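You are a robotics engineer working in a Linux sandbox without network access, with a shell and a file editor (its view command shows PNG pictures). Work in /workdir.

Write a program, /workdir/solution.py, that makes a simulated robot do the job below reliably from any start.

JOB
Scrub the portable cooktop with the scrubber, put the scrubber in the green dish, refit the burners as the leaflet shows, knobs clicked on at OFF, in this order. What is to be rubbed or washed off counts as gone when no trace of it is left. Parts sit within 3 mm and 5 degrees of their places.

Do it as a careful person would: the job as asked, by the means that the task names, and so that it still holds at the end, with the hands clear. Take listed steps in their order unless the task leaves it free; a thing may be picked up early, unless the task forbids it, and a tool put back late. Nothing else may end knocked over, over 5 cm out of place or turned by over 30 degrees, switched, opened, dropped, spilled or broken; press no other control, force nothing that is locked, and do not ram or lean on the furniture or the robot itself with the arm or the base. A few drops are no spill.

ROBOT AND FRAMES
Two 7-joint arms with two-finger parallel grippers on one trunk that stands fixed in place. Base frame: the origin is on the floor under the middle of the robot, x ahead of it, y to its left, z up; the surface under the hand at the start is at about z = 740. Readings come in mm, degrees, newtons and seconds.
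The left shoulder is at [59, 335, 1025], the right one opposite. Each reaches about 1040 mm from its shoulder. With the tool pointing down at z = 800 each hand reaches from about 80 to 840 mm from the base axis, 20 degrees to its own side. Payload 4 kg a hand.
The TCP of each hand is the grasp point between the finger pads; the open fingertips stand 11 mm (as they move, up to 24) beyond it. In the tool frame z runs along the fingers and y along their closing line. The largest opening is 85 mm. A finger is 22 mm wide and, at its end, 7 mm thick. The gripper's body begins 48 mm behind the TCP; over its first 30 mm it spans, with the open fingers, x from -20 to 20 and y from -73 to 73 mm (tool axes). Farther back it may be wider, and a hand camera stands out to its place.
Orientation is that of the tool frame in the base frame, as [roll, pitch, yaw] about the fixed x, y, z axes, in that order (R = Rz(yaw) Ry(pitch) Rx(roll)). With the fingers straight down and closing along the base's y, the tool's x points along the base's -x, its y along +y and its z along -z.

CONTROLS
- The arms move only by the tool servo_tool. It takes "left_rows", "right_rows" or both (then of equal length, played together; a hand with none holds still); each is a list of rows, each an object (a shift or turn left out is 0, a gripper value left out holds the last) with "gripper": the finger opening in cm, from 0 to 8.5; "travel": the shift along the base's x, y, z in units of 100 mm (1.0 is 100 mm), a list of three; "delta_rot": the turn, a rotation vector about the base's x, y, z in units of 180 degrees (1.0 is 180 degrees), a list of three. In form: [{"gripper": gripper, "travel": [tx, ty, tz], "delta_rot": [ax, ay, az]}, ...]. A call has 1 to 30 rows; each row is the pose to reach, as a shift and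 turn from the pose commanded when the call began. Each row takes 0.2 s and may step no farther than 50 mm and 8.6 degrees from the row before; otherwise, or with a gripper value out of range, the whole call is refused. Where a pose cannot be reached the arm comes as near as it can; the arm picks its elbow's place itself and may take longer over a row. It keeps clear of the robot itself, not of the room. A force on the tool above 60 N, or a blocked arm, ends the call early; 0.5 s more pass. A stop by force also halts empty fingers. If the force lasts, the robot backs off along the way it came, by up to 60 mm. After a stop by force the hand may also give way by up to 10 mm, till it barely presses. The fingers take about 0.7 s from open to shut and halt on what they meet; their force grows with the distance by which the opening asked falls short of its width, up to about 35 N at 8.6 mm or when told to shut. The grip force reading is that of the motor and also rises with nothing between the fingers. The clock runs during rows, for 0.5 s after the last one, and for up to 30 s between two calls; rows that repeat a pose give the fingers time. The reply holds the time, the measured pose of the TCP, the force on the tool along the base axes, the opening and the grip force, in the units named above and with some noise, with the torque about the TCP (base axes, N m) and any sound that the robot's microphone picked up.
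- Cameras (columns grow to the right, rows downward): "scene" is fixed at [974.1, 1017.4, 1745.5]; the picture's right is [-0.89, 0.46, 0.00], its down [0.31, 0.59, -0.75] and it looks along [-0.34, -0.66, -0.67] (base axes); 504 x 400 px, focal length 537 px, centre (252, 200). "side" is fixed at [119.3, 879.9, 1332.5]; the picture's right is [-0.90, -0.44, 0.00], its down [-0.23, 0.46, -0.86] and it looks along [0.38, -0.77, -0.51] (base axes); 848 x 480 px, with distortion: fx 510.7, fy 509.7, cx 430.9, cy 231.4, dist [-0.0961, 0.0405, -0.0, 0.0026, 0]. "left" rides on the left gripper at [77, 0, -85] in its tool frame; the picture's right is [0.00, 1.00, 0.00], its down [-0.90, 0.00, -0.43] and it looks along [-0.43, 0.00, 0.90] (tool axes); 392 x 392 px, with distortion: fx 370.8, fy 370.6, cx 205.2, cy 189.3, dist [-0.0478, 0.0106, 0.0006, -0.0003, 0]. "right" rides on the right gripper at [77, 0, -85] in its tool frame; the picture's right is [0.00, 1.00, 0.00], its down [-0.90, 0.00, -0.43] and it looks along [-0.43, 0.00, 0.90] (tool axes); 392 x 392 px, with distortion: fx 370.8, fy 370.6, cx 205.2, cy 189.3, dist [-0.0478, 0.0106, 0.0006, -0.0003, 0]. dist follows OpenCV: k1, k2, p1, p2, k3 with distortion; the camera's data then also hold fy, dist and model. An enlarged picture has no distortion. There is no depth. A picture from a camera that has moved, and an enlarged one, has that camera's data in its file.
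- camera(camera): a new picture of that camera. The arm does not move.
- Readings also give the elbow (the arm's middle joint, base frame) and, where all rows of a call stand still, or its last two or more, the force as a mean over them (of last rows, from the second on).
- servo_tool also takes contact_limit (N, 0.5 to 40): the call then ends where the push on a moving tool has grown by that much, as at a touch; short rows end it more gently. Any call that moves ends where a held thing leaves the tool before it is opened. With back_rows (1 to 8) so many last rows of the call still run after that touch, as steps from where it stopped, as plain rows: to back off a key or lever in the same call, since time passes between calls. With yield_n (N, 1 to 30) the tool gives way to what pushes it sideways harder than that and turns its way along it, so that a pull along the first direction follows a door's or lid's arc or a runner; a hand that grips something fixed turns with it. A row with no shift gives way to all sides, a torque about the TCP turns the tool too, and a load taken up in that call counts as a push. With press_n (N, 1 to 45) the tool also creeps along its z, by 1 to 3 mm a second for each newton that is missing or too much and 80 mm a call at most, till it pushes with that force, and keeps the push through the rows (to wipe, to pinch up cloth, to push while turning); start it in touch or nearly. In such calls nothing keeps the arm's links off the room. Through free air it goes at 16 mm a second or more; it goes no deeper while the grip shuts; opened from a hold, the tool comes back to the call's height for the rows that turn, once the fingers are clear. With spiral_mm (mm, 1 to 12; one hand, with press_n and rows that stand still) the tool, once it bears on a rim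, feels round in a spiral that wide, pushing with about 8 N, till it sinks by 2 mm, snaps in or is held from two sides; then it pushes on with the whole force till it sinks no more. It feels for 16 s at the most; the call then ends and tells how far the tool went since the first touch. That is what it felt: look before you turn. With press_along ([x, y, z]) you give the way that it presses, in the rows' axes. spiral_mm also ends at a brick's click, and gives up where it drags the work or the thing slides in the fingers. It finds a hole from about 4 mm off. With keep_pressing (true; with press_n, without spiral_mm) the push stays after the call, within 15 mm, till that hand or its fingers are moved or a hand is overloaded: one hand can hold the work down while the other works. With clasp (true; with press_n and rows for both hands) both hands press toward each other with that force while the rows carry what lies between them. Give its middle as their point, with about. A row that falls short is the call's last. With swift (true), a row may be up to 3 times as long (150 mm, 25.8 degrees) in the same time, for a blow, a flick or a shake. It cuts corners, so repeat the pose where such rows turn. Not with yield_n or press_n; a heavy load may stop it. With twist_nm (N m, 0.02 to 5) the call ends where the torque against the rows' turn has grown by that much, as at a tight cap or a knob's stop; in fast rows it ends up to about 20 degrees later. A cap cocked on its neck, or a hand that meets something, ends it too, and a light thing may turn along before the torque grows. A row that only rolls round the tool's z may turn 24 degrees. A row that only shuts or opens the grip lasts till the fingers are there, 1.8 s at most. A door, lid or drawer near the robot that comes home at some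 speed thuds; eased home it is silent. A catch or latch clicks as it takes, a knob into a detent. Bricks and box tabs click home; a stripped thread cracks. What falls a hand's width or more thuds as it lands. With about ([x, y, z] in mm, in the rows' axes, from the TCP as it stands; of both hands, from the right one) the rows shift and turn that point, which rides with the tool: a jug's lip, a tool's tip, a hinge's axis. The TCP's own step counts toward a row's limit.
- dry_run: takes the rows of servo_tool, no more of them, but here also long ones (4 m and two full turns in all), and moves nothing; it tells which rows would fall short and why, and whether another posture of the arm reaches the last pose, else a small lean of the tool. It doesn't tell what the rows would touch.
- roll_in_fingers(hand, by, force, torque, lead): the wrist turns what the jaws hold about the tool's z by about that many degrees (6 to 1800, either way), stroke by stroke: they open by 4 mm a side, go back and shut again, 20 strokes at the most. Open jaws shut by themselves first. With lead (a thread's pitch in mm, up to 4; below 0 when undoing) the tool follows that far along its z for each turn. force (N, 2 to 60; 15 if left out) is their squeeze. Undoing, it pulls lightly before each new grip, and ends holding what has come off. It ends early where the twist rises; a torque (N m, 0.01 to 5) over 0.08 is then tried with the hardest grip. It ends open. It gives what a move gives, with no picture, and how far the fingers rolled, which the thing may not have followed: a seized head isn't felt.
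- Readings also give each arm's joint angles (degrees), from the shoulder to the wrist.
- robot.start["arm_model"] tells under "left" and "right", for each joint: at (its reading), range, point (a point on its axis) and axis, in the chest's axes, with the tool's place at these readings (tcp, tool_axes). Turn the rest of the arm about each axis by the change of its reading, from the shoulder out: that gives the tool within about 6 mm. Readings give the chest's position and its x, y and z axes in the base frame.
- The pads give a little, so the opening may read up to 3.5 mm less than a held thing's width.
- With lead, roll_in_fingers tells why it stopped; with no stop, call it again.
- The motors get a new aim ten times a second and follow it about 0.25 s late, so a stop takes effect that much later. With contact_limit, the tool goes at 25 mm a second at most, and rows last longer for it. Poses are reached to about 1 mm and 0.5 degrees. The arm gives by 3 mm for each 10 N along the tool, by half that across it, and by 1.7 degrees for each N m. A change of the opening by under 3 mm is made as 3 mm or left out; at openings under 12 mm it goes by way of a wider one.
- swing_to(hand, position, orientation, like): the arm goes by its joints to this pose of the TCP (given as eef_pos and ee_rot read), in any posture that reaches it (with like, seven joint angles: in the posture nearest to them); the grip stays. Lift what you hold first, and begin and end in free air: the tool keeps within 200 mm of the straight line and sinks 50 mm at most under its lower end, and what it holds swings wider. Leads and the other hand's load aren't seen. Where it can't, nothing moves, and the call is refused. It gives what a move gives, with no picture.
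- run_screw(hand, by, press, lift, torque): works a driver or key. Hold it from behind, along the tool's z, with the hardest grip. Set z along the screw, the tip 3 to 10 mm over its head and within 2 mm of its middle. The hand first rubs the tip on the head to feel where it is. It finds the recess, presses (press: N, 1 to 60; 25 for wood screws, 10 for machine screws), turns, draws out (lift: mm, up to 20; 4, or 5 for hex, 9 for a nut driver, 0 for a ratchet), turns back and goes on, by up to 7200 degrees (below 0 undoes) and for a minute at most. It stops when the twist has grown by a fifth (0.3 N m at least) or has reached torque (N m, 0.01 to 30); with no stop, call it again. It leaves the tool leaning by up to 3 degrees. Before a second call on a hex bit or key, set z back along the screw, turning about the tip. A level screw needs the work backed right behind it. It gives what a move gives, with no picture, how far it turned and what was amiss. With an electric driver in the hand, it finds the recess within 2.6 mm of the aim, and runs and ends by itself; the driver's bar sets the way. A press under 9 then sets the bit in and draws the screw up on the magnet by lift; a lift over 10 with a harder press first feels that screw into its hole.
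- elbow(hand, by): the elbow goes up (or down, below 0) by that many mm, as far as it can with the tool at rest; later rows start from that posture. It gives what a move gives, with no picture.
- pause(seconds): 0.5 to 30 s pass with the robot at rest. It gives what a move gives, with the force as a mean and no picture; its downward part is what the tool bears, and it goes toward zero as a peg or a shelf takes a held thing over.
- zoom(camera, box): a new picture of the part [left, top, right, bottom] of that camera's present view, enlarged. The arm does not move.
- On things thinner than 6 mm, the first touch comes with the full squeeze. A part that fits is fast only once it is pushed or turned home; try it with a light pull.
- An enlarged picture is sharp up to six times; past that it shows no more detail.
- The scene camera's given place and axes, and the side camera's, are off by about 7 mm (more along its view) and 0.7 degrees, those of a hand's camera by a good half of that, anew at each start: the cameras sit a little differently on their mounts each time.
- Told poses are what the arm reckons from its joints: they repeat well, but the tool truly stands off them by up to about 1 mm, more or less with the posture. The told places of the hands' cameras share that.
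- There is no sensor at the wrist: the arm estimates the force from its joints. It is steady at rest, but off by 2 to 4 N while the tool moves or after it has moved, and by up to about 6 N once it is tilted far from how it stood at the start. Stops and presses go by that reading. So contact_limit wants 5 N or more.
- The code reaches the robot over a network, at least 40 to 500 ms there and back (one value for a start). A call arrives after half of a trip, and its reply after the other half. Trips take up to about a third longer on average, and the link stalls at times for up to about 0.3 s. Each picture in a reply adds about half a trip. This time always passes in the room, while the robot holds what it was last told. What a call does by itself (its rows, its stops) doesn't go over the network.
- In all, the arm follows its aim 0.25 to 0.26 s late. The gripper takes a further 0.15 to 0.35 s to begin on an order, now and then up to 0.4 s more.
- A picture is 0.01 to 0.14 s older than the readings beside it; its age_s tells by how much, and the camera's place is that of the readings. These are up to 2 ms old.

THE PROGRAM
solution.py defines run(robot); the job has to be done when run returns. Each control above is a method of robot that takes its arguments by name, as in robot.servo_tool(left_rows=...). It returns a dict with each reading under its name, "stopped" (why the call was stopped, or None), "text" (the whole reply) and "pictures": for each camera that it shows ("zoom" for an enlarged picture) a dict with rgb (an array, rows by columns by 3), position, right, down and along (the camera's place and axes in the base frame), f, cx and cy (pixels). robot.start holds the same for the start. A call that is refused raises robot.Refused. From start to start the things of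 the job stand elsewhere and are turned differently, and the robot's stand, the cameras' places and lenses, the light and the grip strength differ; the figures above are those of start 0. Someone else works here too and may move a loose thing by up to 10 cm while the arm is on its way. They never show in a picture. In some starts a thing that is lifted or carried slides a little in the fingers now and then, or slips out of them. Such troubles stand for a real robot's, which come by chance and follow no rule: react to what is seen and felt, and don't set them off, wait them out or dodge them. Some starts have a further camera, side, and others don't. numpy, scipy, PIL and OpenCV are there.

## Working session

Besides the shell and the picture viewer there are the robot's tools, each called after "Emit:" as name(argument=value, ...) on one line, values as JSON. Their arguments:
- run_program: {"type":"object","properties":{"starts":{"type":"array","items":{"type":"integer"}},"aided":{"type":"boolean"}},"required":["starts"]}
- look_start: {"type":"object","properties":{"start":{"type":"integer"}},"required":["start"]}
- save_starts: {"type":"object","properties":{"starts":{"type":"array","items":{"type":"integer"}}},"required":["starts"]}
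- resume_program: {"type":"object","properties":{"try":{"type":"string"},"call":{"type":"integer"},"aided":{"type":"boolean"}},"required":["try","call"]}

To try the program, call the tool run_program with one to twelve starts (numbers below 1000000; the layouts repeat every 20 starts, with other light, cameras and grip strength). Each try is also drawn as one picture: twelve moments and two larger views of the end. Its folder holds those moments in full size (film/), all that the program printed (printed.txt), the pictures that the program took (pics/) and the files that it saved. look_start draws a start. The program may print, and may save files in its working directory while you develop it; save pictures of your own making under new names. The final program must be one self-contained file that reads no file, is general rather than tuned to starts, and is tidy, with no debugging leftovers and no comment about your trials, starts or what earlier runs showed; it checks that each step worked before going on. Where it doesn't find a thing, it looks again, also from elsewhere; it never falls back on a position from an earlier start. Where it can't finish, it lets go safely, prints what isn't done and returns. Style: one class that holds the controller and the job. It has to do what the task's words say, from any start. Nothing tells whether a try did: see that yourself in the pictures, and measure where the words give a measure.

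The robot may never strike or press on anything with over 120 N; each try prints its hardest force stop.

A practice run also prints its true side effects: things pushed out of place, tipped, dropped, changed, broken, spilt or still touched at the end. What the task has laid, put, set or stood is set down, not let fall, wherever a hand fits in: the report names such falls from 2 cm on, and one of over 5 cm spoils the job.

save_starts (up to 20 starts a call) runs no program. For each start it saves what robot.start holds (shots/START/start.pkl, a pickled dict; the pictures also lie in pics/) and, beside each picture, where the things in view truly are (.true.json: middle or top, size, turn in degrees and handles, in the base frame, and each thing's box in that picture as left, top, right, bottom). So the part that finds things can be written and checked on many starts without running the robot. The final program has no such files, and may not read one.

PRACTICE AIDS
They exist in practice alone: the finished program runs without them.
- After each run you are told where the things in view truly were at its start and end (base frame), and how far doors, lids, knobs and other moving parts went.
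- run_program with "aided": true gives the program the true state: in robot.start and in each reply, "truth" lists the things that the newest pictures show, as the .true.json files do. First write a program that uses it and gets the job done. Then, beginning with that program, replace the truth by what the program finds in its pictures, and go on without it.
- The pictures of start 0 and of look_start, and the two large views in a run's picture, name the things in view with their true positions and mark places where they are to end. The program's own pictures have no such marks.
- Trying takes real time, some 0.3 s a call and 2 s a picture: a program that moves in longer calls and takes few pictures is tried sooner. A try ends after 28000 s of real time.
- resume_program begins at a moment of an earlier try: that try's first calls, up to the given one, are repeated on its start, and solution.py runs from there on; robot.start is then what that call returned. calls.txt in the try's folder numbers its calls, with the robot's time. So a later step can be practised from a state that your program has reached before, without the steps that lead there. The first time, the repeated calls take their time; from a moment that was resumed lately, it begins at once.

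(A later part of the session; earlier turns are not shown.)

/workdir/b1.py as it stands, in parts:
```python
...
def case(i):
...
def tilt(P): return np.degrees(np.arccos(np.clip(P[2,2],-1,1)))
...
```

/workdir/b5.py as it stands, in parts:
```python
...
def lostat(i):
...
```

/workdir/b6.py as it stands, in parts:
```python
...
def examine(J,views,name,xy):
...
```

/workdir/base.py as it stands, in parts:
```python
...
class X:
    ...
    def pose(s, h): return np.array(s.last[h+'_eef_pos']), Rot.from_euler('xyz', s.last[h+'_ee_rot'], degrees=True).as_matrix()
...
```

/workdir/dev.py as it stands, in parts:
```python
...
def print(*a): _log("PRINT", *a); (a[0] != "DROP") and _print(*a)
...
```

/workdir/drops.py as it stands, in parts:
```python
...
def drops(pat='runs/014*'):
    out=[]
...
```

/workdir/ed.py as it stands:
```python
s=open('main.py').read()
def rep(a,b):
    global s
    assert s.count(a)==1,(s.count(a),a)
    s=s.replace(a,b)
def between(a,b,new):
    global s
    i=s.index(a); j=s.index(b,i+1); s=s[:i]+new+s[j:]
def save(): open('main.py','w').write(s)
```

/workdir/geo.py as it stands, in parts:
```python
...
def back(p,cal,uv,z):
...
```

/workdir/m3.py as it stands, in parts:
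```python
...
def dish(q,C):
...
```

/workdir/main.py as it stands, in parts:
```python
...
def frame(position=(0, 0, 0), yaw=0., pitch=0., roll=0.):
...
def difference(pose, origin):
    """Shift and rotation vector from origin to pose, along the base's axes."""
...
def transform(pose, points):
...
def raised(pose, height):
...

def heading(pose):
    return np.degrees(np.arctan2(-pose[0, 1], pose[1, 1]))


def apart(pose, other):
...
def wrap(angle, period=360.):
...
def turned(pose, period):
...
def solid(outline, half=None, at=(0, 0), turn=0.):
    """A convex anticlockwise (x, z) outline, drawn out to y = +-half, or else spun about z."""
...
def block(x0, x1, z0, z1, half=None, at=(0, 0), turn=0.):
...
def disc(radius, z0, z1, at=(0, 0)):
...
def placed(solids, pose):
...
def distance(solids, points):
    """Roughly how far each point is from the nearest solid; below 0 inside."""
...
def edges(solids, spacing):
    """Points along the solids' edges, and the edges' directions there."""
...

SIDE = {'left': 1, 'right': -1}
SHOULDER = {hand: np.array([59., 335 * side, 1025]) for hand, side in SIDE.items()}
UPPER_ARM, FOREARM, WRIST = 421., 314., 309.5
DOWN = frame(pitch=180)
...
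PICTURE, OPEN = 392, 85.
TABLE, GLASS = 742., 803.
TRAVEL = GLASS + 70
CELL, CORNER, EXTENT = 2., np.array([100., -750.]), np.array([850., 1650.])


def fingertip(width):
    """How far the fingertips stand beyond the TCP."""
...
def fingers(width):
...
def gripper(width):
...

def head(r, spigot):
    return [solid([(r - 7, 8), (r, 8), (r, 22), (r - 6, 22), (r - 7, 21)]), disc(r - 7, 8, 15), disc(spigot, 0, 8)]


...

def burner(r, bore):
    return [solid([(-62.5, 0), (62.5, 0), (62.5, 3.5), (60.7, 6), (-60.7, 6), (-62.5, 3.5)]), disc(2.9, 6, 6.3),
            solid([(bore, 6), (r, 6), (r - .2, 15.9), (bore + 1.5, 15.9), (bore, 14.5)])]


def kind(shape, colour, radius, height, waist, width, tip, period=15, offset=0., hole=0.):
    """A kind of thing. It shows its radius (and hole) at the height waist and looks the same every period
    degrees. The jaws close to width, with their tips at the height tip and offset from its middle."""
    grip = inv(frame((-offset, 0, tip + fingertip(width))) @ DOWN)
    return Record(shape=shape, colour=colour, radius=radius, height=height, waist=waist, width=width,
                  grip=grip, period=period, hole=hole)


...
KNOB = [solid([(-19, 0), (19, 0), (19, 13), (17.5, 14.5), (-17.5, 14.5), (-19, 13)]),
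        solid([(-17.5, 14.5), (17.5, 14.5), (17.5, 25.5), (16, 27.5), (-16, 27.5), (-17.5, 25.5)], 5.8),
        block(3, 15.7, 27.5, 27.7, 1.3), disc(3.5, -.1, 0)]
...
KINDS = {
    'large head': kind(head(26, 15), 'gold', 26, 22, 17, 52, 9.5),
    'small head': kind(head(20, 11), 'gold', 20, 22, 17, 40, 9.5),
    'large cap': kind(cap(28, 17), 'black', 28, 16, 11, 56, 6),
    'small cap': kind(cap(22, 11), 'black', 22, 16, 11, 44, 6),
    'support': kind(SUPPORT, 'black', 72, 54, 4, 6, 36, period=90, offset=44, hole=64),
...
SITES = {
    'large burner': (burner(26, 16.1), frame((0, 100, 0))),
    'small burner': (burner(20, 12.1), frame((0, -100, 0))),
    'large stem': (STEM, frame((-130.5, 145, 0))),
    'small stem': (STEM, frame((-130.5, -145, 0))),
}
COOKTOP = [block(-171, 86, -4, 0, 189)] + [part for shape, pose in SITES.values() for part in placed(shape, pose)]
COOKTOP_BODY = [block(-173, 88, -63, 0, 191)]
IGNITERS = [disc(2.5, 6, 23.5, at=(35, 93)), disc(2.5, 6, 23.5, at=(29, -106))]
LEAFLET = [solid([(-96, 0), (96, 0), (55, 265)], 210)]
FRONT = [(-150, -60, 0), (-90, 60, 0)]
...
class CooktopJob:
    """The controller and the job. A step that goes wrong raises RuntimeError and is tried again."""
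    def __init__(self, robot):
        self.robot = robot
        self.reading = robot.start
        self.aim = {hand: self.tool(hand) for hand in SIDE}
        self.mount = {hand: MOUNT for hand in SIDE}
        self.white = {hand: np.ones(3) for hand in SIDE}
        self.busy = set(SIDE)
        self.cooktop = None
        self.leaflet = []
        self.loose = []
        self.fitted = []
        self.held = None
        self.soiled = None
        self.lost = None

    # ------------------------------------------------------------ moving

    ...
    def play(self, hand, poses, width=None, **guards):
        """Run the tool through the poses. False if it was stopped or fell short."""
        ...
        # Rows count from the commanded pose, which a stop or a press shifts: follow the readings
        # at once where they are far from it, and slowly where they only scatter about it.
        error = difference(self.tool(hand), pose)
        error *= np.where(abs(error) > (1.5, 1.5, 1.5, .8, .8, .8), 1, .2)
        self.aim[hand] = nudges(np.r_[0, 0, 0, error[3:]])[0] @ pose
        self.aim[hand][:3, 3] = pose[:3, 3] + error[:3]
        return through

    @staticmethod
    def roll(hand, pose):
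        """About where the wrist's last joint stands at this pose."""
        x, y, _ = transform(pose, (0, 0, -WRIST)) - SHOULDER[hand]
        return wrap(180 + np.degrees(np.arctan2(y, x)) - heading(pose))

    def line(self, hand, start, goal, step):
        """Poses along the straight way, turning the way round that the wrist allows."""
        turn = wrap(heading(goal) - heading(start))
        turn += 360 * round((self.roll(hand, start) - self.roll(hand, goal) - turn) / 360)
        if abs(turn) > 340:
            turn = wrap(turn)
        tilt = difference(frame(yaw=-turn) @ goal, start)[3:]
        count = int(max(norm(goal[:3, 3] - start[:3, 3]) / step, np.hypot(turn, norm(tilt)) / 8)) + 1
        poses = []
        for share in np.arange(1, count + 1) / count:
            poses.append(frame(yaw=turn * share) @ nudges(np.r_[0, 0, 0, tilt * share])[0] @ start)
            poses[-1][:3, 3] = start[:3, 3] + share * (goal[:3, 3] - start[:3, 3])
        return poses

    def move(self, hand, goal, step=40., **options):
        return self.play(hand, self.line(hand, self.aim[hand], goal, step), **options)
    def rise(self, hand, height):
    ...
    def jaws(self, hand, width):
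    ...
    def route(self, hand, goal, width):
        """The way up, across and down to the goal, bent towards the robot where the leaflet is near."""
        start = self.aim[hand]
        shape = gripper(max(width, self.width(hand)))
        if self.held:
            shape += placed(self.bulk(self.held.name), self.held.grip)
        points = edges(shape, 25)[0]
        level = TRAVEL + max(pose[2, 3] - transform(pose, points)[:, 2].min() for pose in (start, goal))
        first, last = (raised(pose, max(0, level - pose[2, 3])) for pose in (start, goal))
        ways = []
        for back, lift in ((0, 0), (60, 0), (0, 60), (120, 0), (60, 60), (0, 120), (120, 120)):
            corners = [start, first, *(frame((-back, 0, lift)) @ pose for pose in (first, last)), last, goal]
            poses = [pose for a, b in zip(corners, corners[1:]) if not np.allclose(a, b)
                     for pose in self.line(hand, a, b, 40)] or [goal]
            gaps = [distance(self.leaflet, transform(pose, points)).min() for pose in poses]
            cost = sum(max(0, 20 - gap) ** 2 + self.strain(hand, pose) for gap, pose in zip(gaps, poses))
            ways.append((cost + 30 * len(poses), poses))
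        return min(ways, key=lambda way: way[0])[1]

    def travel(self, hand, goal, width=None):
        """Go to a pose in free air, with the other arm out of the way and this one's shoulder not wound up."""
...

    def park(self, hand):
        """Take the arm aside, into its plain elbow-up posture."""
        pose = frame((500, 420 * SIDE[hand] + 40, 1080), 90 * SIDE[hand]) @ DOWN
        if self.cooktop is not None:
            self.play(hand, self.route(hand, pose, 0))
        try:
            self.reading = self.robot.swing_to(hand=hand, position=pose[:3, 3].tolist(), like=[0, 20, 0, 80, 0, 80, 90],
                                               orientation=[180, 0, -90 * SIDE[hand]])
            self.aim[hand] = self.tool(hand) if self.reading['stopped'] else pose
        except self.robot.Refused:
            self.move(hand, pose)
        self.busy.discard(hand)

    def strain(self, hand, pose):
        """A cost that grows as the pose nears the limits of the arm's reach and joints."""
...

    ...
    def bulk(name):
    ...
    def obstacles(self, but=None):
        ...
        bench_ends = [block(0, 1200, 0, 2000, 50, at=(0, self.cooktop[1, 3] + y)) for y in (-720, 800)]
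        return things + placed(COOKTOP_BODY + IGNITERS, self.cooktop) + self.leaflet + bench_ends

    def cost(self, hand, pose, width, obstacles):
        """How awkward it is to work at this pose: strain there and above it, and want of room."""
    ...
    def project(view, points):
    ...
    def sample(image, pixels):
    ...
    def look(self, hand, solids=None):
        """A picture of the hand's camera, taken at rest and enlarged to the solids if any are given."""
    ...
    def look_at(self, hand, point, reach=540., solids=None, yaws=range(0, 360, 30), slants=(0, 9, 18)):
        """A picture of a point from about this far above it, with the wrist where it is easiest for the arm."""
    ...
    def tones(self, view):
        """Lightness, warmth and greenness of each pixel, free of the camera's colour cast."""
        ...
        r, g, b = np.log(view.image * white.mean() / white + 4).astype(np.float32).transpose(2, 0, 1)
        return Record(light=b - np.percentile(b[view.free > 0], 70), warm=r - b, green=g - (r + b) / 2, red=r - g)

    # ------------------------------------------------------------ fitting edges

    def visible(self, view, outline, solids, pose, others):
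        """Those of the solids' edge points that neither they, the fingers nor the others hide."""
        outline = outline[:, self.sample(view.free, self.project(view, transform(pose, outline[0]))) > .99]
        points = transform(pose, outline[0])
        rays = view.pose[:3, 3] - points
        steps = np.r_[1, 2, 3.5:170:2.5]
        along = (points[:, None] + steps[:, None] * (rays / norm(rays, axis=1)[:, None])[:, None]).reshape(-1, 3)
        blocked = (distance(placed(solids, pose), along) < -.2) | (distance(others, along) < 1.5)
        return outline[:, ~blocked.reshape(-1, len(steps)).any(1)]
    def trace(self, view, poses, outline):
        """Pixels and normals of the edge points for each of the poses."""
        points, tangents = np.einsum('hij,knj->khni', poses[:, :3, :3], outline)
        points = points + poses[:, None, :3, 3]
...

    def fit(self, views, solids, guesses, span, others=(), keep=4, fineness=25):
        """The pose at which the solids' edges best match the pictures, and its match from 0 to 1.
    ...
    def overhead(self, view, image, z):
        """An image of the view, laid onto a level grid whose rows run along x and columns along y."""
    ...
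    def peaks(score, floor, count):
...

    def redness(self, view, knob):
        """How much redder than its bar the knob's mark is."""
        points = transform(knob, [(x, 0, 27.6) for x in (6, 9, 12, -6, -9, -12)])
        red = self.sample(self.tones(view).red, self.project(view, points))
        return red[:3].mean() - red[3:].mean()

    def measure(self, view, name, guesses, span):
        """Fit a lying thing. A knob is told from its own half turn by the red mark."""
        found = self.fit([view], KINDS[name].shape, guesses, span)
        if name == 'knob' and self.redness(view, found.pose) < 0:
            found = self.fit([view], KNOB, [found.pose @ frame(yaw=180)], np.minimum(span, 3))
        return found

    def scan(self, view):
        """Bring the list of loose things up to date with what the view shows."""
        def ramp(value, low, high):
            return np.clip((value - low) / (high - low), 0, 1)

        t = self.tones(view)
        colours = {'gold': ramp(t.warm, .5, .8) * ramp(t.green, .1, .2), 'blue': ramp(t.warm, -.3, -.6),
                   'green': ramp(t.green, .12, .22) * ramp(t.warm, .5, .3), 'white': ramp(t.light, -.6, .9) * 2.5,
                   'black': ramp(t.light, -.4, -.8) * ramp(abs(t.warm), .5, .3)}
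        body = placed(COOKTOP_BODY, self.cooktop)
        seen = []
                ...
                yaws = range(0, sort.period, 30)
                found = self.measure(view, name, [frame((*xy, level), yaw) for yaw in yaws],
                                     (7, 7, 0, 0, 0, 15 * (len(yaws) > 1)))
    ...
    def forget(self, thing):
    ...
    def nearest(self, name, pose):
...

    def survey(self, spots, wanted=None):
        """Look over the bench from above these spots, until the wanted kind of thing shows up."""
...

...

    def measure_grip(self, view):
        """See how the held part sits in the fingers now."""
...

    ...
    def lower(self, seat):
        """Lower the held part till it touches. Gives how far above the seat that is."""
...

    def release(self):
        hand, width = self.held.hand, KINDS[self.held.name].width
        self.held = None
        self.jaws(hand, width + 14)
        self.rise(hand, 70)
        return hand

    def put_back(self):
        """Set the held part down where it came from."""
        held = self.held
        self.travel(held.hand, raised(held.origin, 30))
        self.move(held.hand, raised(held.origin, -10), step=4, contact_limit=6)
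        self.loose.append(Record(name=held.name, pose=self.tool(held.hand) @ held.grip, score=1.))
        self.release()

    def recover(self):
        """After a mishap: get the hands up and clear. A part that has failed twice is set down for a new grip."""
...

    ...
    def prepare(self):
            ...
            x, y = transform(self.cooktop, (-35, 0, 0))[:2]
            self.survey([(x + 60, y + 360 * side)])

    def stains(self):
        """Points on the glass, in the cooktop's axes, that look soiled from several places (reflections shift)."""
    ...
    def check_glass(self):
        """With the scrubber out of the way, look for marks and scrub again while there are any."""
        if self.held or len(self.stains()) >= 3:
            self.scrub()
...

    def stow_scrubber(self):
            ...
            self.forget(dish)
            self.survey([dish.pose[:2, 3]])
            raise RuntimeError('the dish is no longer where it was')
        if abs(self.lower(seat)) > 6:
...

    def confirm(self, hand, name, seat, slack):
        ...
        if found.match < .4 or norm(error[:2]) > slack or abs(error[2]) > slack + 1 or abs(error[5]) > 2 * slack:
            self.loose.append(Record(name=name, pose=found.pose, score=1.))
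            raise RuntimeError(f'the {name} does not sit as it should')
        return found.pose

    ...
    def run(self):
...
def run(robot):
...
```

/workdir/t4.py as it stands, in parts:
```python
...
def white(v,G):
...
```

View /workdir/v/a.png

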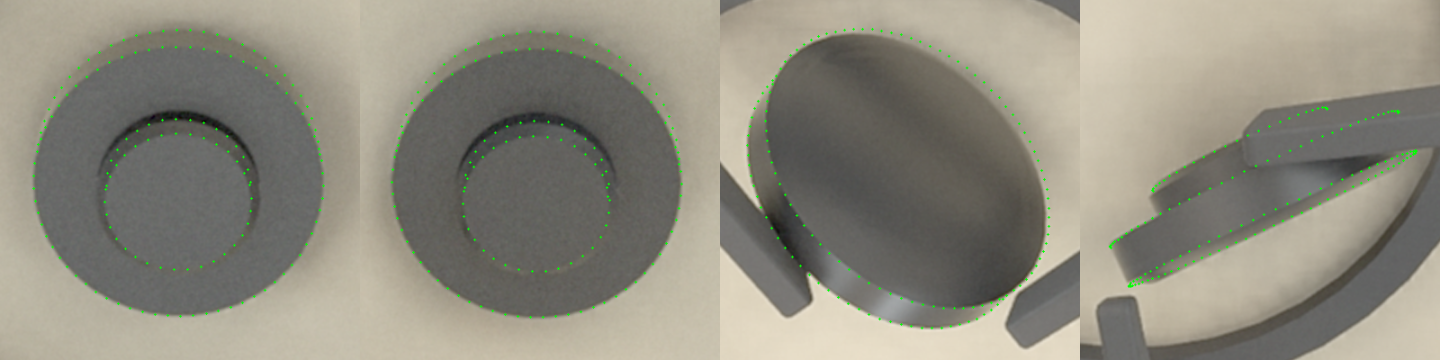

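```bash
cd /workdir && cat > b7.py <<'E'
import main as M, rp, cv2, numpy as np, sys, time, pickle
from main import *
from mont import mont
from b1 import case, tilt
from b6 import examine
def cap2(r,a,b,z): return [disc(r,6,13.5),solid([(-a,0),(a,0),(b,z),(b,6),(-b,6),(-b,z)])]
name,mid,t,J,vs=case(26); sort=KINDS[name]
f,g=examine(J,vs[1:],name,mid[:2])
res=[]
for a,b,z in product((10.7,11,11.3),(12,12.3,12.6),(1,1.5,2,2.5)):
    res.append((round(float(J.fit(vs[1:],cap2(22,a,b,z),[g.pose],(1,1,1,2,2,0)).match),3),a,b,z))
print(sorted(res)[::-1][:5])
shape=cap2(22,*max(res)[1:])
name,mid,t,J,vs=case(2); sort=KINDS[name]
f,g=examine(J,vs[1:],name,mid[:2])
others=placed(COOKTOP_BODY,raised(J.cooktop,-3))
middle=frame((0,0,-9.75)); flip=inv(middle)@frame(roll=180)@middle
for F in (np.eye(4),flip):
    h=J.fit(vs[1:],shape,[f.pose@F],(3,3,3,5,5,0),others,keep=6,fineness=10)
    print(tilt(h.pose),h.match,(h.weight-.35).sum(),len(h.weight),h.pose[:3,3])
E
python b7.py
```

```text
[(0.673, 10.7, 12.3, 1.5), (0.671, 11, 12.3, 1.5), (0.669, 10.7, 12.3, 2), (0.668, 11, 12.3, 2), (0.668, 10.7, 12.3, 1)]
21.304515050560227 0.6998504437319358 64.37248164667619 184 [ 525.29442062 -158.03594189  742.92336888]
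158.94249089493576 0.5697305112327916 79.76217557750337 363 [ 525.5647176  -150.97727035  761.1359032 ]
```

```bash
cd /workdir && cat > /tmp/p.py <<'E'
import sys; sys.path.insert(0,'/workdir')
import cProfile,pstats
from b6 import *
for i in (6,3):
    name,mid,t,J,vs=case(i)
    cProfile.run('examine(J,vs[1:],name,mid[:2])','/tmp/prof')
    pstats.Stats('/tmp/prof').sort_stats('cumtime').print_stats(12)
E
OMP_NUM_THREADS=1 python /tmp/p.py | grep -v '^$' | cut -c1-130
```

```text
Sun Dec 27 09:16:58 2026    /tmp/prof
         398820 function calls in 52.177 seconds
   Ordered by: cumulative time
   List reduced from 146 to 12 due to restriction <12>
   ncalls  tottime  percall  cumtime  percall filename:lineno(function)
        1    0.000    0.000   52.177   52.177 {built-in method builtins.exec}
        1    0.000    0.000   52.176   52.176 <string>:1(<module>)
        1    0.004    0.004   52.176   52.176 /workdir/b6.py:8(examine)
        2    0.590    0.295   52.125   26.062 /workdir/main.py:454(fit)
      924    3.516    0.004   44.692    0.048 /workdir/main.py:446(trace)
      924   32.920    0.036   32.920    0.036 {built-in method numpy._core._multiarray_umath.c_einsum}
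     2592    6.283    0.002    6.283    0.002 /workdir/main.py:369(project)
      744    0.353    0.000    3.927    0.005 /workdir/main.py:436(visible)
    30171    3.765    0.000    3.765    0.000 {method 'reduce' of 'numpy.ufunc' objects}
     1848    3.001    0.002    3.468    0.002 /workdir/main.py:84(distance)
Sun Dec 27 09:17:15 2026    /tmp/prof
         122548 function calls in 16.446 seconds
   Ordered by: cumulative time
   List reduced from 146 to 12 due to restriction <12>
   ncalls  tottime  percall  cumtime  percall filename:lineno(function)
        1    0.000    0.000   16.446   16.446 {built-in method builtins.exec}
        1    0.000    0.000   16.446   16.446 <string>:1(<module>)
        1    0.002    0.002   16.446   16.446 /workdir/b6.py:8(examine)
        2    0.174    0.087   16.416    8.208 /workdir/main.py:454(fit)
      480    1.175    0.002   14.825    0.031 /workdir/main.py:446(trace)
      480   11.005    0.023   11.005    0.023 {built-in method numpy._core._multiarray_umath.c_einsum}
     1260    1.985    0.002    1.985    0.002 /workdir/main.py:369(project)
     7135    1.236    0.000    1.236    0.000 {method 'reduce' of 'numpy.ufunc' objects}
     1998    0.002    0.000    0.585    0.000 {method 'sum' of 'numpy.ndarray' objects}
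```

```bash
cd /workdir && cat > /tmp/e.py <<'E'
exec(open('ed.py').read())
rep("""np.einsum('hij,knj->khni', poses[:, :3, :3], outline)""","""outline[:, None] @ poses[:, :3, :3].transpose(0, 2, 1)""")
between("def head(r, spigot):","def burner(",'''def spigot(r, height):
    return solid([(1.4 - r, 0), (r - 1.4, 0), (r, 1.5), (r, height), (-r, height), (-r, 1.5)])


def head(r, bore):
    return [solid([(r - 7, 8), (r, 8), (r, 22), (r - 6, 22), (r - 7, 21)]), disc(r - 7, 8, 15), spigot(bore - .7, 8)]


def cap(r):
    return [disc(r, 6, 13.5), spigot(r - 9.7, 6)]


''')
rep("kind(head(26, 15),","kind(head(26, 16.1),"); rep("kind(head(20, 11),","kind(head(20, 12.1),")
rep("kind(cap(28, 17),","kind(cap(28),"); rep("kind(cap(22, 11),","kind(cap(22),")
rep("""    return Record(shape=shape, colour=colour, radius=radius, height=height, waist=waist, width=width,
                  grip=grip, period=period, hole=hole)
""","""    return Record(shape=shape, colour=colour, radius=radius, height=height, waist=waist, width=width,
                  grip=grip, period=period, hole=hole, outline=edges(shape, 8.)[0])
""")
rep("TRAVEL = GLASS + 70\n","TRAVEL = GLASS + 70\nMEETING = (470, 0, 1020)\nPARKED = {hand: frame((500, 420 * side + 40, 1080), 90 * side) @ DOWN for hand, side in SIDE.items()}\n")
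rep("COOKTOP_BODY = [block(-173, 88, -63, 0, 191)]\n","COOKTOP_BODY = [block(-173, 88, -63, 0, 191)]\nBENCH = [block(0, 2000, 0, TABLE, 2000)]\n")
rep("""        self.lost = None

    # ---""","""        self.last = None
        self.doubt = 0

    # ---""")
rep("""def heading(pose):""","""def back(pose, length):
    \"\"\"The tool's pose, drawn back along its fingers.\"\"\"
    return pose @ frame((0, 0, -length))


def heading(pose):""")
rep("for back, lift in (","for inward, lift in (");rep("frame((-back, 0, lift))","frame((-inward, 0, lift))")
between("    def park(self, hand):","    def strain(",'''    def swing(self, hand, goal):
        """Go by the joints to a pose in free air, in the posture nearest to the plain elbow-up one."""
        orientation = Rotation.from_matrix(goal[:3, :3]).as_euler('xyz', degrees=True)
        self.reading = self.robot.swing_to(hand=hand, position=goal[:3, 3].tolist(), orientation=orientation.tolist(),
                                           like=[0, 20, 0, 80, 0, 80, 0])
        self.aim[hand] = self.tool(hand) if self.reading['stopped'] else goal

    def park(self, hand):
        if self.cooktop is not None:
            self.play(hand, self.route(hand, PARKED[hand], 0))
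        try:
            self.swing(hand, PARKED[hand])
        except self.robot.Refused:
            self.move(hand, PARKED[hand])
        self.busy.discard(hand)

''')
rep("""placed(COOKTOP_BODY + IGNITERS, self.cooktop) + self.leaflet + bench_ends""","""placed(COOKTOP_BODY + COOKTOP[1:] + IGNITERS, self.cooktop) + self.leaflet + BENCH + bench_ends""")
rep('''red=r - g)
''','''red=r - g)

    def colours(self, view):
        """How much each pixel shows of each of the things' colours."""
        def ramp(value, low, high):
            return np.clip((value - low) / (high - low), 0, 1)

        t = self.tones(view)
        return {'gold': ramp(t.warm, .5, .8) * ramp(t.green, .1, .2), 'blue': ramp(t.warm, -.3, -.6),
                'green': ramp(t.green, .12, .22) * ramp(t.warm, .5, .3), 'white': ramp(t.light, -.6, .9) * 2.5,
                'black': ramp(t.light, -.4, -.8) * ramp(abs(t.warm), .5, .3)}
''')
between("        def ramp(value, low, high):\n            return np.clip((value - low) / (high - low), 0, 1)\n\n        t = self.tones(view)\n        colours =","        body = placed(COOKTOP_BODY, self.cooktop)","        colours = self.colours(view)\n")
between("    @staticmethod\n    def roundness(","    @staticmethod\n    def peaks(",'''    @staticmethod
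    def roundness(grid, radius, faint=False):
        """For each cell, the share of the circle about it on which the grid's values fall outwards.
        With faint, even slight edges along the circle count, whichever way they fall."""
        slopes = np.gradient(cv2.GaussianBlur(grid, (0, 0), .7))
        slopes = (slopes[0] + 1j * slopes[1]) / np.sqrt(slopes[0] ** 2 + slopes[1] ** 2 + (.02 if faint else .06) ** 2)
        size = int(radius / CELL) + 2
        x, y = np.mgrid[-size:size + 1, -size:size + 1] * CELL
        weights = np.clip(1 - abs(np.hypot(x, y) - radius) / CELL, 0, 1)
        inwards = np.exp(1j * np.arctan2(-y, -x))
        slopes, circle = slopes ** (1 + faint), inwards ** (1 + faint) * weights / weights.sum()
        return sum(cv2.filter2D(part(slopes).astype(np.float32), -1, part(circle)) for part in (np.real, np.imag))

''')
between("    def redness(","    def scan(",'''    def redness(self, view, knob):
        """How much redder than its bar the knob's mark is."""
        points = transform(knob, [(x, 0, 27.6) for x in (6, 9, 12, -6, -9, -12)])
        red = self.sample(self.tones(view).red, self.project(view, points))
        return red[:3].mean() - red[3:].mean()

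    def measure(self, views, name, guesses, span, **options):
        """Fit a thing of this kind. A knob is told from its own half turn by the red mark."""
        found = self.fit(views, KINDS[name].shape, guesses, span, **options)
        if name == 'knob' and sum(self.redness(view, found.pose) for view in views) < 0:
            found = self.fit(views, KNOB, [found.pose @ frame(yaw=180)], np.minimum(span, 3), **options)
        return found

''')
s=s.replace("self.measure(view, ","self.measure([view], ")
between("    def survey(","    def measure_grip(",'''    def look_over(self, spot):
        hand = self.held.hand if self.held else 'left' if spot[1] > self.cooktop[1, 3] - 50 else 'right'
        return self.look_at(hand, (*spot, TABLE))

    def spots(self, near):
        """Spots to look at, all over the bench, from a pose outwards."""
        x, y = transform(self.cooktop, (-35, 0, 0))[:2]
        spots = [near[:2, 3]] + [np.array([x + dx, y + dy]) for dx in (170, -20) for dy in (430, 230, 0, -230, -400)]
        return sorted(spots, key=lambda spot: norm(spot - near[:2, 3]))

    def find(self, name, near):
        """The upright thing of this kind that lies nearest to a pose. If none is known, look round for it."""
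        for spot in self.spots(near):
            if not self.nearest(name, near):
                self.scan(self.look_over(spot))
        if not self.nearest(name, near):
            raise RuntimeError(f'the {name} was not found')
        return self.nearest(name, near)

    # ------------------------------------------------------------ finding a part that may lie any way up

    def suspects(self, view, name):
        """Points that show the part's colour or roundness, each with a score that favours those where
        nothing else is known to be and that are near to where the part was last."""
        sort, body = KINDS[name], placed(COOKTOP_BODY, self.cooktop)
        known = [thing.pose for thing in self.loose + self.fitted] + [self.cooktop @ pose for _, pose in SITES.values()]
        images = self.tones(view).light, self.colours(view)[sort.colour], cv2.erode(view.free, np.ones((15, 15)))
        for level in (TABLE, GLASS):
            light, colour, free = (self.overhead(view, image, level + sort.waist) for image in images)
            inner, outer = (cv2.GaussianBlur(colour, (0, 0), share * sort.radius / CELL) for share in (.5, 1.2))
            blobs = 0 if sort.hole else 2 * (inner - outer)
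            for xy, score in self.peaks((self.roundness(light, sort.radius, faint=True) + blobs) * free, .2, 30):
                place = frame((*xy, level + sort.height / 2))
                outside = distance(body, np.array([[*xy, GLASS - 30]]))[0] * (1 if level == GLASS else -1)
                sight = np.linspace(place[:3, 3], view.pose[:3, 3], 60)
                if outside < sort.radius / 2 and xy[0] > 200 and distance(self.leaflet, sight).min() > 0:
                    taken = any(apart(place, pose) < 15 + sort.radius / 4 for pose in known)
                    yield Record(place=place, score=score * (.4 if taken else 1) - apart(place, self.last) / 300)

    def examine(self, name, place):
        """Look at a place from three sides. Gives the pose in which the part lies there, or None."""
        sort, reach = KINDS[name], KINDS[name].radius / 2
        hand = 'left' if place[1, 3] > self.cooktop[1, 3] - 50 else 'right'
        views = [self.look_at(hand, place[:3, 3], 260 + 2 * reach, placed([disc(3 * reach, -reach, reach)], place),
                              range(yaw, yaw + 90, 30), (18, 26)) for yaw in (0, 120, 240)]
        return self.recognise(views, name, place)

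    def recognise(self, views, name, place):
        sort, reach = KINDS[name], KINDS[name].radius / 2
        ground = placed(COOKTOP_BODY, raised(self.cooktop, -3)) + BENCH

        def resting(poses, slack):
            return [pose for pose in poses
                    if -slack < distance(ground, transform(pose, sort.outline)).min() < reach + 15] or poses

        spins = [frame(yaw=angle) for angle in range(0, min(sort.period, 180), 15)]
        waist = frame((0, 0, sort.waist))
        turns = [frame(yaw=yaw, pitch=tilt) @ spin @ inv(waist)
                 for tilt in ((0, 15, 30, 45, 180) if sort.hole else range(0, 181, 20))
                 for yaw in np.linspace(0, 360, 1 + int(18 * np.sin(np.radians(tilt))), endpoint=False)
                 for spin in (spins if sort.hole else spins[:1])]
        guesses = [frame((*place[:2, 3], level - transform(turn, sort.outline)[:, 2].min())) @ turn
                   for turn in turns for level in (TABLE, GLASS + 3)]
        body = [part for part in sort.shape if sort.hole or not part[1]]
        rough = self.fit(views, body, resting(guesses, reach), (reach, reach, reach, 5, 5, 0), ground, 12, 8.5).pose
        guesses = [rough @ waist @ frame(roll=flip) @ inv(waist) @ spin for flip in (0, 180) for spin in spins]
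        found = self.measure(views, name, resting(guesses, 12), (3, 3, 3, 5, 5, 7 * (len(spins) > 1)),
                             others=ground, keep=6, fineness=10)
        inside = transform(found.pose @ waist, edges([disc((sort.radius + sort.hole) / 2, 0, .1)], 5.)[0])
        colour = np.mean([self.sample(self.colours(view)[sort.colour], self.project(view, inside)) for view in views])
        twins = [thing for thing in self.fitted + [thing for thing in self.loose if thing.name != name]
                 if KINDS[thing.name].colour == sort.colour and norm(difference(thing.pose, found.pose)[:3]) < 12]
        self.colour = colour
        return found.pose if found.match > .48 and colour > .25 and not twins else None

    def search(self, name):
        """Seek a part that may lie any way up: first about where it was last, then all over the bench."""
        self.loose = [thing for thing in self.loose if thing.name != name or apart(thing.pose, self.last) > 30]
        spots = self.spots(self.last)
        for some in (spots[:1], spots[1:]):
            suspects = [suspect for spot in some for suspect in self.suspects(self.look_over(spot), name)]
            for _ in range(min(3, len(suspects))):
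                place = max(suspects, key=lambda suspect: suspect.score).place
                pose = self.examine(name, place)
                if pose is not None:
                    self.loose = [thing for thing in self.loose if apart(thing.pose, pose) > 20]
                    return Record(name=name, pose=pose)
                for suspect in suspects:
                    suspect.score -= 9 * (apart(suspect.place, place) < KINDS[name].radius / 2)
        self.doubt = 0
        raise RuntimeError(f'the {name} was not found')

    # ------------------------------------------------------------ taking and setting down

    def usual_grips(self, hand, name, seats):
        """The usual grips (the part's poses in the tool), each after the strain that it gives at the seats."""
        return [(min(self.strain(hand, raised(seat, 40) @ inv(grip)) for seat in seats), grip)
                for grip in turned(KINDS[name].grip, 180 if name == 'knob' else 360)]

    def makeshift_grips(self, thing):
        """Grips from above across the round body of a part that has fallen over, each with its width."""
        sort = KINDS[thing.name]
        offset, width = ((sort.radius + sort.hole) / 2, sort.radius - sort.hole) if sort.hole else (0, 2 * sort.radius)
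        middle = (0, offset, np.mean([limit(sort.shape[0][0][:, 1]) for limit in (min, max)]))
        floor = transform(thing.pose, sort.outline)[:, 2].min()
        shut, wide = (edges(fingers(opening), 4.)[0] for opening in (width, width + 22))
        for yaw, pitch in product(range(0, 360, 15), range(0, 360, 15)):
            tool = back(frame(yaw=yaw) @ frame(middle, pitch=pitch), fingertip(width) - 8)
            sunk = max(0, floor + 1 - transform(thing.pose @ tool, shut)[:, 2].min())
            if (thing.pose @ tool)[2, 2] < -.8 and sunk < 6 and distance(sort.shape, transform(tool, wide)).min() > 3:
                yield inv(back(tool, sunk)), width

    @staticmethod
    def room(name, grip, width, usual):
        """The most room that a hand in a makeshift grip can leave for one in the usual grip, and the turn
        of the usual grip about the part's axis that gives it."""
        sort = KINDS[name]
        points = transform(inv(grip), edges(gripper(width), 7)[0])
        return max(((distance(placed(gripper(sort.width + 22), turn @ inv(usual)), points).min(), turn)
                    for turn in turned(np.eye(4), min(sort.period, 180))), key=lambda option: option[0])

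    def plan_grasp(self, thing, seats):
        """The easiest hand, grip, width and pose of the part for taking it to one of the seats."""
        name, sort = thing.name, KINDS[thing.name]
        if thing.pose[2, 2] > np.cos(np.radians(50)):
            options = [(later, hand, grip, sort.width, pose) for hand in SIDE for pose in turned(thing.pose, sort.period)
                       for later, grip in self.usual_grips(hand, name, seats)]
        else:
            options = [(min(later for later, _ in self.usual_grips(OTHER[hand], name, seats)) + 10 * max(0, 15 - room) ** 2,
                        hand, grip, width, thing.pose) for grip, width in self.makeshift_grips(thing)
                       for room in self.room(name, grip, width, sort.grip)[:1] for hand in SIDE]
        obstacles = self.obstacles(but=thing)
        plans = [(later + self.cost(hand, pose @ inv(grip), width + 22, obstacles), hand, grip, width, pose)
                 for later, hand, grip, width, pose in options if self.strain(hand, pose @ inv(grip)) < 1e5]
        if not plans:
            self.forget(thing)
            raise RuntimeError(f'the {name} is out of reach')
        return min(plans, key=lambda plan: plan[0])[1:]

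    def hover(self, name, seats):
        """Get above the thing of this kind that lies nearest to the seats, following it if it has been moved."""
        thing = self.find(name, seats[0] if self.doubt == 1 else self.last)
        for _ in range(4):
            hand, grip, _, self.last = self.plan_grasp(thing, seats)
            self.travel(hand, back(self.last @ inv(grip), 125), OPEN)
            self.scan(self.look(hand))
            thing = self.find(name, self.last)
            if apart(thing.pose, self.last) < 20:
                break
        return thing

    def pick(self, name, seats):
        """Pick up a thing of this kind. After a drop or two misses it is no longer taken to stand upright."""
        self.doubt += 1
        self.last = seats[0] if self.doubt == 1 else self.last
        upright = self.doubt < 3
        thing = self.hover(name, seats) if upright else self.search(name)
        hand, grip, width, pose = self.plan_grasp(thing, seats)
        self.last = pose
        self.travel(hand, back(pose @ inv(grip), 125), min(width + 22, OPEN))
        if not self.move(hand, back(pose @ inv(grip), 40)):
            raise RuntimeError(f'the way down to the {name} is blocked')
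        if upright:
            view = self.look(hand, placed(self.bulk(name), pose))
            found = self.measure([view], name, [pose], (6, 6, 6, 0, 0, 8 * (KINDS[name].period > 15)))
            if found.match < .45 or abs(wrap(heading(found.pose) - heading(pose))) > 20:
                raise RuntimeError(f'the {name} is no longer where it was')
            pose = found.pose
        self.close_on(hand, name, pose @ inv(grip), width)
        self.forget(thing)
        self.doubt = 0
        self.held = Record(name=name, hand=hand, grip=grip, width=width, origin=pose, failures=0)
        self.move(hand, raised(self.aim[hand], 20), step=7)
        self.check_hold()

    def close_on(self, hand, name, goal, width):
        if not self.move(hand, goal, step=5, contact_limit=8) and (inv(goal) @ self.tool(hand))[2, 3] < -2.5:
            raise RuntimeError(f'the fingers met something beside the {name}')
        self.jaws(hand, 0)
        if abs(self.width(hand) - width) > 3.5:
            raise RuntimeError(f'the fingers did not close on the {name} as they should')

    def hand_over(self, seats):
        """Turn the top of a part in a makeshift grip towards the other hand, which takes it in the usual one."""
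        held, sort = self.held, KINDS[self.held.name]
        giver, taker = held.hand, OTHER[held.hand]
        lean = min(np.degrees(np.arccos(-held.grip[2, 2])) / 2, 80)
        pose = max((frame(MEETING, roll=-SIDE[giver] * lean) @ frame(yaw=yaw) @ DOWN @ held.grip for yaw in (90, -90)),
                   key=lambda pose: pose[2, 2])
        self.travel(giver, frame(np.subtract(MEETING, self.aim[giver][:3, 3])) @ self.aim[giver])
        self.swing(giver, pose @ inv(held.grip))
        grip = min(self.usual_grips(taker, held.name, seats), key=lambda option: option[0])[1]
        pose = pose @ self.room(held.name, held.grip, held.width, grip)[1]
        self.jaws(taker, sort.width + 22)
        try:
            for _ in range(2):
                self.swing(taker, back(pose @ inv(grip), 160))
                self.move(taker, back(pose @ inv(grip), 40))
                view = self.look(taker, placed(self.bulk(held.name), pose))
                self.check_hold()
                found = self.measure([view], held.name, [pose], (6, 6, 6, 4, 10, 8 * (sort.period > 15)),
                                     others=placed(fingers(held.width), self.tool(giver)))
                pose, before = found.pose, pose
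                if pose[:3, 0] @ before[:3, 0] > 0:
                    break
                self.move(taker, back(self.aim[taker], 120))
            if found.match < .4:
                raise RuntimeError(f'the {held.name} is not seen in the fingers')
            self.close_on(taker, held.name, pose @ inv(grip), sort.width)
            floor = transform(held.origin, sort.outline)[:, 2].min()
            self.held = Record(name=held.name, hand=taker, grip=grip, width=sort.width, failures=0,
                               origin=frame((*held.origin[:2, 3], floor), heading(seats[0])))
            giver, taker = taker, giver
        finally:
            self.jaws(taker, min(self.width(taker) + 22, OPEN))
            self.move(taker, back(self.aim[taker], 130), step=20)
            for hand in (taker, giver):
                self.swing(hand, PARKED[hand])
            self.busy = {giver}
        self.check_hold()

    def take(self, name, seats):
        """Get a thing of this kind into the usual grip, unless it is there already."""
        if not self.held:
            self.pick(name, seats)
        if self.held.origin[2, 2] <= np.cos(np.radians(50)):
            self.hand_over(seats)

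    def lose(self, pose):
        """Note that the part that is wanted next lies somewhere about this pose, any way up."""
        self.held, self.last, self.doubt = None, pose, 2

    def check_hold(self):
        held = self.held
        if held and abs(self.width(held.hand) - held.width) > 4:
            self.lose(self.tool(held.hand) @ held.grip)
            raise RuntimeError(f'the {held.name} slipped out of the fingers')

''')
rep("SIDE = {'left': 1, 'right': -1}\n","SIDE = {'left': 1, 'right': -1}\nOTHER = {'left': 'right', 'right': 'left'}\n")
between("    def release(self):","    def recover(",'''    def release(self):
        held, self.held = self.held, None
        self.jaws(held.hand, held.width + 14)
        self.rise(held.hand, 70)
        return held.hand

    def put_back(self):
        """Set the held part down where it came from."""
        held = self.held
        self.travel(held.hand, raised(held.origin, 38) @ inv(held.grip))
        self.lower(held.origin)
        self.release()
        self.lose(held.origin)

''')
rep("self.survey([(x + 60, y + 360 * side)])","self.scan(self.look_over((x + 60, y + 360 * side)))")
rep("            self.survey([dish.pose[:2, 3]])\n","            self.scan(self.look_over(dish.pose[:2, 3]))\n")
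rep("""            self.loose.append(Record(name=name, pose=found.pose, score=1.))
            raise""","""            self.lose(seat)
            raise""")
save()
E
python /tmp/e.py && python -c "import main" && wc -l main.py && grep -n "lost\|survey" main.py
```

```text
1144 main.py
```

```bash
cd /workdir && cat > /tmp/e.py <<'E'
exec(open('ed.py').read())
rep("self.find(name, seats[0] if self.doubt == 1 else self.last)","self.find(name, self.last)")
rep("if self.held or len(self.stains()) >= 3:","if self.held or self.doubt or len(self.stains()) >= 3:")
rep("        self.colour = colour\n","        self.colour = colour, found\n")
save()
E
python /tmp/e.py; cat > b8.py <<'E'
import main as M, rp, cv2, numpy as np, sys, time, pickle
from main import *
from drops import drops
from b1 import case, tilt
from b5 import lostat
D=drops()
for i in ([int(a) for a in sys.argv[1:]] or range(len(drops()))):
    name,mid,t,J,vs=case(i); t0=time.time(); J.last=frame(lostat(i))
    sus=sorted(J.suspects(vs[0],name),key=lambda s:-s.score)
    rank=[k for k,s in enumerate(sus) if norm(s.place[:2,3]-mid[:2])<KINDS[name].radius*.55][0]
    pose=J.recognise(vs[1:],name,sus[rank].place); col,g=J.colour
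    c=transform(g.pose,(0,0,KINDS[name].height/2)); t1=time.time()
    thing=Record(name=name,pose=g.pose)
    try:
        hand,grip,width,p=J.plan_grasp(thing,turned(J.cooktop@frame((0,100*np.sign(mid[1]-J.cooktop[1,3]),0)),KINDS[name].period))
        T=p@inv(grip); pts=transform(T,edges(gripper(width+22),4)[0])
        plan=(hand,width,'lean',round(tilt(T@DOWN)),'theta',round(np.degrees(np.arccos(-grip[2,2].clip(-1,1)))),'low',round(transform(T,edges(gripper(width),4)[0])[:,2].min()),'gap',round(distance(J.obstacles()[:-3],pts).min()),'room',round(J.room(name,grip,width,KINDS[name].grip)[0]) if tilt(p)>50 else '')
    except RuntimeError as e: plan=(e,)
    print(i,name,'rank',rank,'tilt',t[0],round(tilt(g.pose)),'err',round(norm(c-mid),1),'match',round(g.match,2),'col',round(col,2),pose is not None,round(t1-t0),round(time.time()-t1),*plan,'' if norm(c-mid)<3 and abs(t[0]-tilt(g.pose))<6 else '<<<<',flush=True)
E
export OMP_NUM_THREADS=1; python b8.py $(seq 0 2 39) > /tmp/o1 2>&1 & python b8.py $(seq 1 2 39) > /tmp/o2 2>&1; wait; sort -n /tmp/o1 /tmp/o2
```

```text
0 small head rank 0 tilt 0 0 err 0.6 match 0.8 col 1.0 True 4 0 right 40 lean 0 theta 0 low 818 gap 13 room  
1 large cap rank 0 tilt 0 0 err 0.5 match 0.72 col 0.88 True 3 0 left 56 lean 0 theta 0 low 809 gap 13 room  
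2 small cap rank 0 tilt 158 159 err 0.7 match 0.57 col 0.99 True 4 1 right 44 lean 9 theta 150 low 742 gap 7 room 18 
3 knob rank 0 tilt 131 131 err 0.8 match 0.66 col 2.45 True 7 1 right 38 lean 6 theta 135 low 810 gap 11 room 11 
4 knob rank 1 tilt 0 0 err 0.3 match 0.7 col 1.26 True 6 0 left 12 lean 0 theta 0 low 761 gap 4 room  
5 scrubber rank 2 tilt 113 113 err 0.9 match 0.67 col 0.5 True 7 0 left 50 lean 23 theta 135 low 755 gap 12 room 10 
6 support rank 1 tilt 41 41 err 1.1 match 0.69 col 1.0 True 21 0 left 6 lean 41 theta 0 low 836 gap 32 room  
7 support rank 0 tilt 40 40 err 0.6 match 0.55 col 1.0 True 20 0 right 6 lean 40 theta 0 low 820 gap 36 room  
8 large head rank 0 tilt 0 0 err 0.9 match 0.81 col 1.0 True 4 0 left 52 lean 0 theta 0 low 812 gap 14 room  
9 large cap rank 0 tilt 0 1 err 0.9 match 0.6 col 0.54 True 3 0 left 56 lean 1 theta 0 low 808 gap 12 room  
10 small cap rank 0 tilt 0 0 err 1.5 match 0.74 col 0.01 False 3 0 left 44 lean 0 theta 0 low 808 gap 10 room  
11 knob rank 0 tilt 0 1 err 1.1 match 0.68 col 1.4 True 6 0 left 12 lean 1 theta 0 low 818 gap 11 room  
12 knob rank 0 tilt 17 16 err 0.8 match 0.66 col 1.51 True 6 0 left 12 lean 16 theta 0 low 825 gap 15 room  
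13 scrubber rank 0 tilt 0 1 err 1.6 match 0.63 col 1.0 True 5 0 left 22 lean 1 theta 0 low 819 gap 16 room  
14 support rank 0 tilt 6 7 err 0.4 match 0.62 col 0.58 True 18 0 left 6 lean 7 theta 0 low 844 gap 41 room  
15 support rank 0 tilt 10 10 err 0.6 match 0.59 col 0.99 True 17 0 left 6 lean 10 theta 0 low 841 gap 35 room  
16 large head rank 0 tilt 0 0 err 0.8 match 0.77 col 1.0 True 4 0 left 52 lean 0 theta 0 low 812 gap 15 room  
17 large cap rank 0 tilt 0 1 err 0.5 match 0.68 col 0.88 True 2 0 left 56 lean 1 theta 0 low 815 gap 12 room  
18 small cap rank 0 tilt 0 0 err 0.4 match 0.7 col 0.69 True 3 0 left 44 lean 0 theta 0 low 809 gap 10 room  
19 knob rank 0 tilt 0 1 err 1.0 match 0.66 col 1.34 True 6 0 right 12 lean 1 theta 0 low 824 gap 7 room  
20 knob rank 0 tilt 16 16 err 0.9 match 0.63 col 1.5 True 6 0 right 12 lean 16 theta 0 low 819 gap 16 room  
21 scrubber rank 0 tilt 0 0 err 0.9 match 0.62 col 1.0 True 5 0 left 22 lean 0 theta 0 low 819 gap 12 room  
22 support rank 0 tilt 33 33 err 0.7 match 0.61 col 0.89 True 20 0 right 6 lean 33 theta 0 low 812 gap 10 room  
23 small head rank 0 tilt 0 0 err 1.0 match 0.81 col 1.0 True 4 0 left 40 lean 0 theta 0 low 818 gap 13 room  
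24 large head rank 0 tilt 0 0 err 1.0 match 0.82 col 1.0 True 4 0 left 52 lean 0 theta 0 low 812 gap 14 room  
25 large cap rank 1 tilt 66 66 err 0.5 match 0.66 col 1.0 True 3 1 left 56 lean 24 theta 90 low 758 gap 79 room 7 
26 small cap rank 0 tilt 180 180 err 1.2 match 0.68 col 1.0 True 2 1 right 44 lean 0 theta 180 low 746 gap 11 room 25 
27 knob rank 0 tilt 19 18 err 0.6 match 0.66 col 1.25 True 6 0 left 12 lean 18 theta 0 low 820 gap 14 room  
28 knob rank 0 tilt 180 180 err 0.9 match 0.73 col 1.87 True 6 1 right 38 lean 15 theta 165 low 753 gap 17 room 11 
29 scrubber rank 0 tilt 0 2 err 1.6 match 0.59 col 1.0 True 5 0 right 22 lean 2 theta 0 low 818 gap 17 room  
30 support rank 0 tilt 44 170 err 87.1 match 0.44 col 0.72 False 20 1 right 8 lean 24 theta 165 low 746 gap 9 room 90 <<<<
31 support rank 0 tilt 20 19 err 0.9 match 0.52 col 0.54 True 19 0 left 6 lean 19 theta 0 low 844 gap 27 room  
32 small head rank 0 tilt 0 0 err 1.0 match 0.8 col 1.0 True 4 0 left 40 lean 0 theta 0 low 812 gap 13 room  
33 large head rank 0 tilt 0 0 err 0.3 match 0.79 col 1.0 True 5 0 left 52 lean 0 theta 0 low 819 gap 15 room  
34 large cap rank 0 tilt 0 0 err 0.8 match 0.74 col 0.84 True 3 0 left 56 lean 0 theta 0 low 808 gap 11 room  
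35 small cap rank 0 tilt 0 0 err 0.7 match 0.73 col 0.91 True 3 0 right 44 lean 0 theta 0 low 808 gap 10 room  
36 knob rank 0 tilt 0 1 err 0.5 match 0.68 col 2.27 True 6 0 right 12 lean 1 theta 0 low 819 gap 17 room  
37 scrubber rank 0 tilt 0 2 err 1.1 match 0.58 col 1.0 True 6 0 right 22 lean 2 theta 0 low 825 gap 18 room  
38 support rank 0 tilt 3 3 err 0.8 match 0.58 col 0.54 True 17 0 right 6 lean 3 theta 0 low 842 gap 39 room  
39 support rank 0 tilt 35 35 err 0.5 match 0.63 col 1.0 True 20 0 left 6 lean 35 theta 0 low 792 gap 50 room  
```

```bash
cd /workdir && cat > b9.py <<'E'
import main as M, rp, cv2, numpy as np
from main import *
from b1 import case
for i in (1,2,9,10,17,18,25,26,34,35,3,4,11,12,19,28,36):
    name,mid,t,J,vs=case(i); out=[]
    for v in vs:
        pts=mid+edges([disc(10,0,.1)],5.)[0]
        px=J.sample(v.image,J.project(v,pts)).mean(0)
        out.append((round(float(np.log(px[2]/J.white[v.hand][2])),2),round(float(J.sample(J.tones(v).light,J.project(v,pts)).mean()),2)))
    print(i,name,J.white[v.hand].round(),out)
E
python b9.py
```

```text
1 large cap [130. 126. 118.] [(-0.79, -0.86), (-0.96, -0.89), (-0.93, -0.68)]
2 small cap [124. 118. 109.] [(-1.68, -1.52), (-1.69, -1.37), (-1.07, -0.97)]
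9 large cap [117. 116. 110.] [(-1.08, -0.89), (-1.06, -0.93), (-0.99, -0.38)]
10 small cap [108. 104.  98.] [(-0.83, -0.71), (-0.72, -0.33), (-0.66, -0.17)]
17 large cap [124. 120. 117.] [(-1.14, -0.92), (-1.08, -0.93), (-0.99, -0.69)]
18 small cap [110. 105. 100.] [(-0.88, -0.89), (-0.98, -0.55), (-1.19, -0.95)]
25 large cap [149. 146. 137.] [(-1.54, -1.33), (-1.58, -1.45), (-0.92, -0.88)]
26 small cap [137. 137. 123.] [(-1.17, -1.0), (-1.21, -1.06), (-1.39, -1.23)]
34 large cap [148. 137. 131.] [(-1.0, -0.91), (-1.07, -0.96), (-1.06, -0.66)]
35 small cap [136. 125. 113.] [(-0.89, -0.97), (-0.78, -0.73), (-0.89, -0.92)]
3 knob [130. 126. 118.] [(0.45, 0.19), (0.37, 0.97), (0.52, 0.86)]
4 knob [130. 126. 118.] [(0.22, 0.22), (0.4, 0.03), (0.48, 0.2)]
11 knob [117. 116. 110.] [(0.37, 0.15), (0.36, 0.05), (0.4, 0.41)]
12 knob [117. 116. 110.] [(0.37, 0.13), (0.29, 0.16), (0.33, 0.32)]
19 knob [124. 120. 117.] [(0.26, 0.35), (0.26, 0.19), (0.27, 0.14)]
28 knob [149. 146. 137.] [(0.35, 0.31), (0.34, 0.58), (0.38, 0.46)]
36 knob [148. 137. 131.] [(0.22, 0.9), (0.25, 0.86), (0.26, 0.81)]
```

```bash
cd /workdir && cat > c1.py <<'E'
import main as M, rp, cv2, numpy as np, sys, glob
from main import *
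rel=CooktopJob.tones
def absolute(self, view):
    t=rel(self,view); w=self.white[view.hand]
    t.light=np.log((view.image[...,2]*w.mean()/w[2]+4)/(w.mean()+4)).astype(np.float32)
    return t
tot=[0,0]
for run in sys.argv[1:]:
    for s,J,v in rp.views(run,M,lambda s:s['who'] in('look_at<survey','look_down<survey') or (s['who'].startswith('take') and s['picture']['f']<400)):
        res=[]
        for f in (rel,absolute):
            CooktopJob.tones=f; J.loose=[]; J.scan(v); res.append({(t.name,*(t.pose[:2,3]).round().astype(int).tolist()):round(float(t.score),2) for t in J.loose})
        def only(a,b): return [(k,x) for k,x in a.items() if not any(k[0]==j[0] and norm(np.subtract(k[1:],j[1:]))<8 for j in b)]
        a,b=only(*res),only(*res[::-1]); tot[0]+=len(res[0]); tot[1]+=len(res[1])
        if a or b: print(run,s['n'],s['who'],'rel only',a,'abs only',b,flush=True)
print(tot)
E
export OMP_NUM_THREADS=1; R=($(ls -d runs/01[235]_* | grep -v 122 | sed 's/runs.//')); python c1.py ${R[@]:0:14} > /tmp/o1 2>&1 & python c1.py ${R[@]:14} > /tmp/o2 2>&1; wait; cat /tmp/o1 /tmp/o2 | cut -c1-220
```

```text
Still running in the background as job /tmp/bash_jobs.1000/ffc948556560 (pid 4844).
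```

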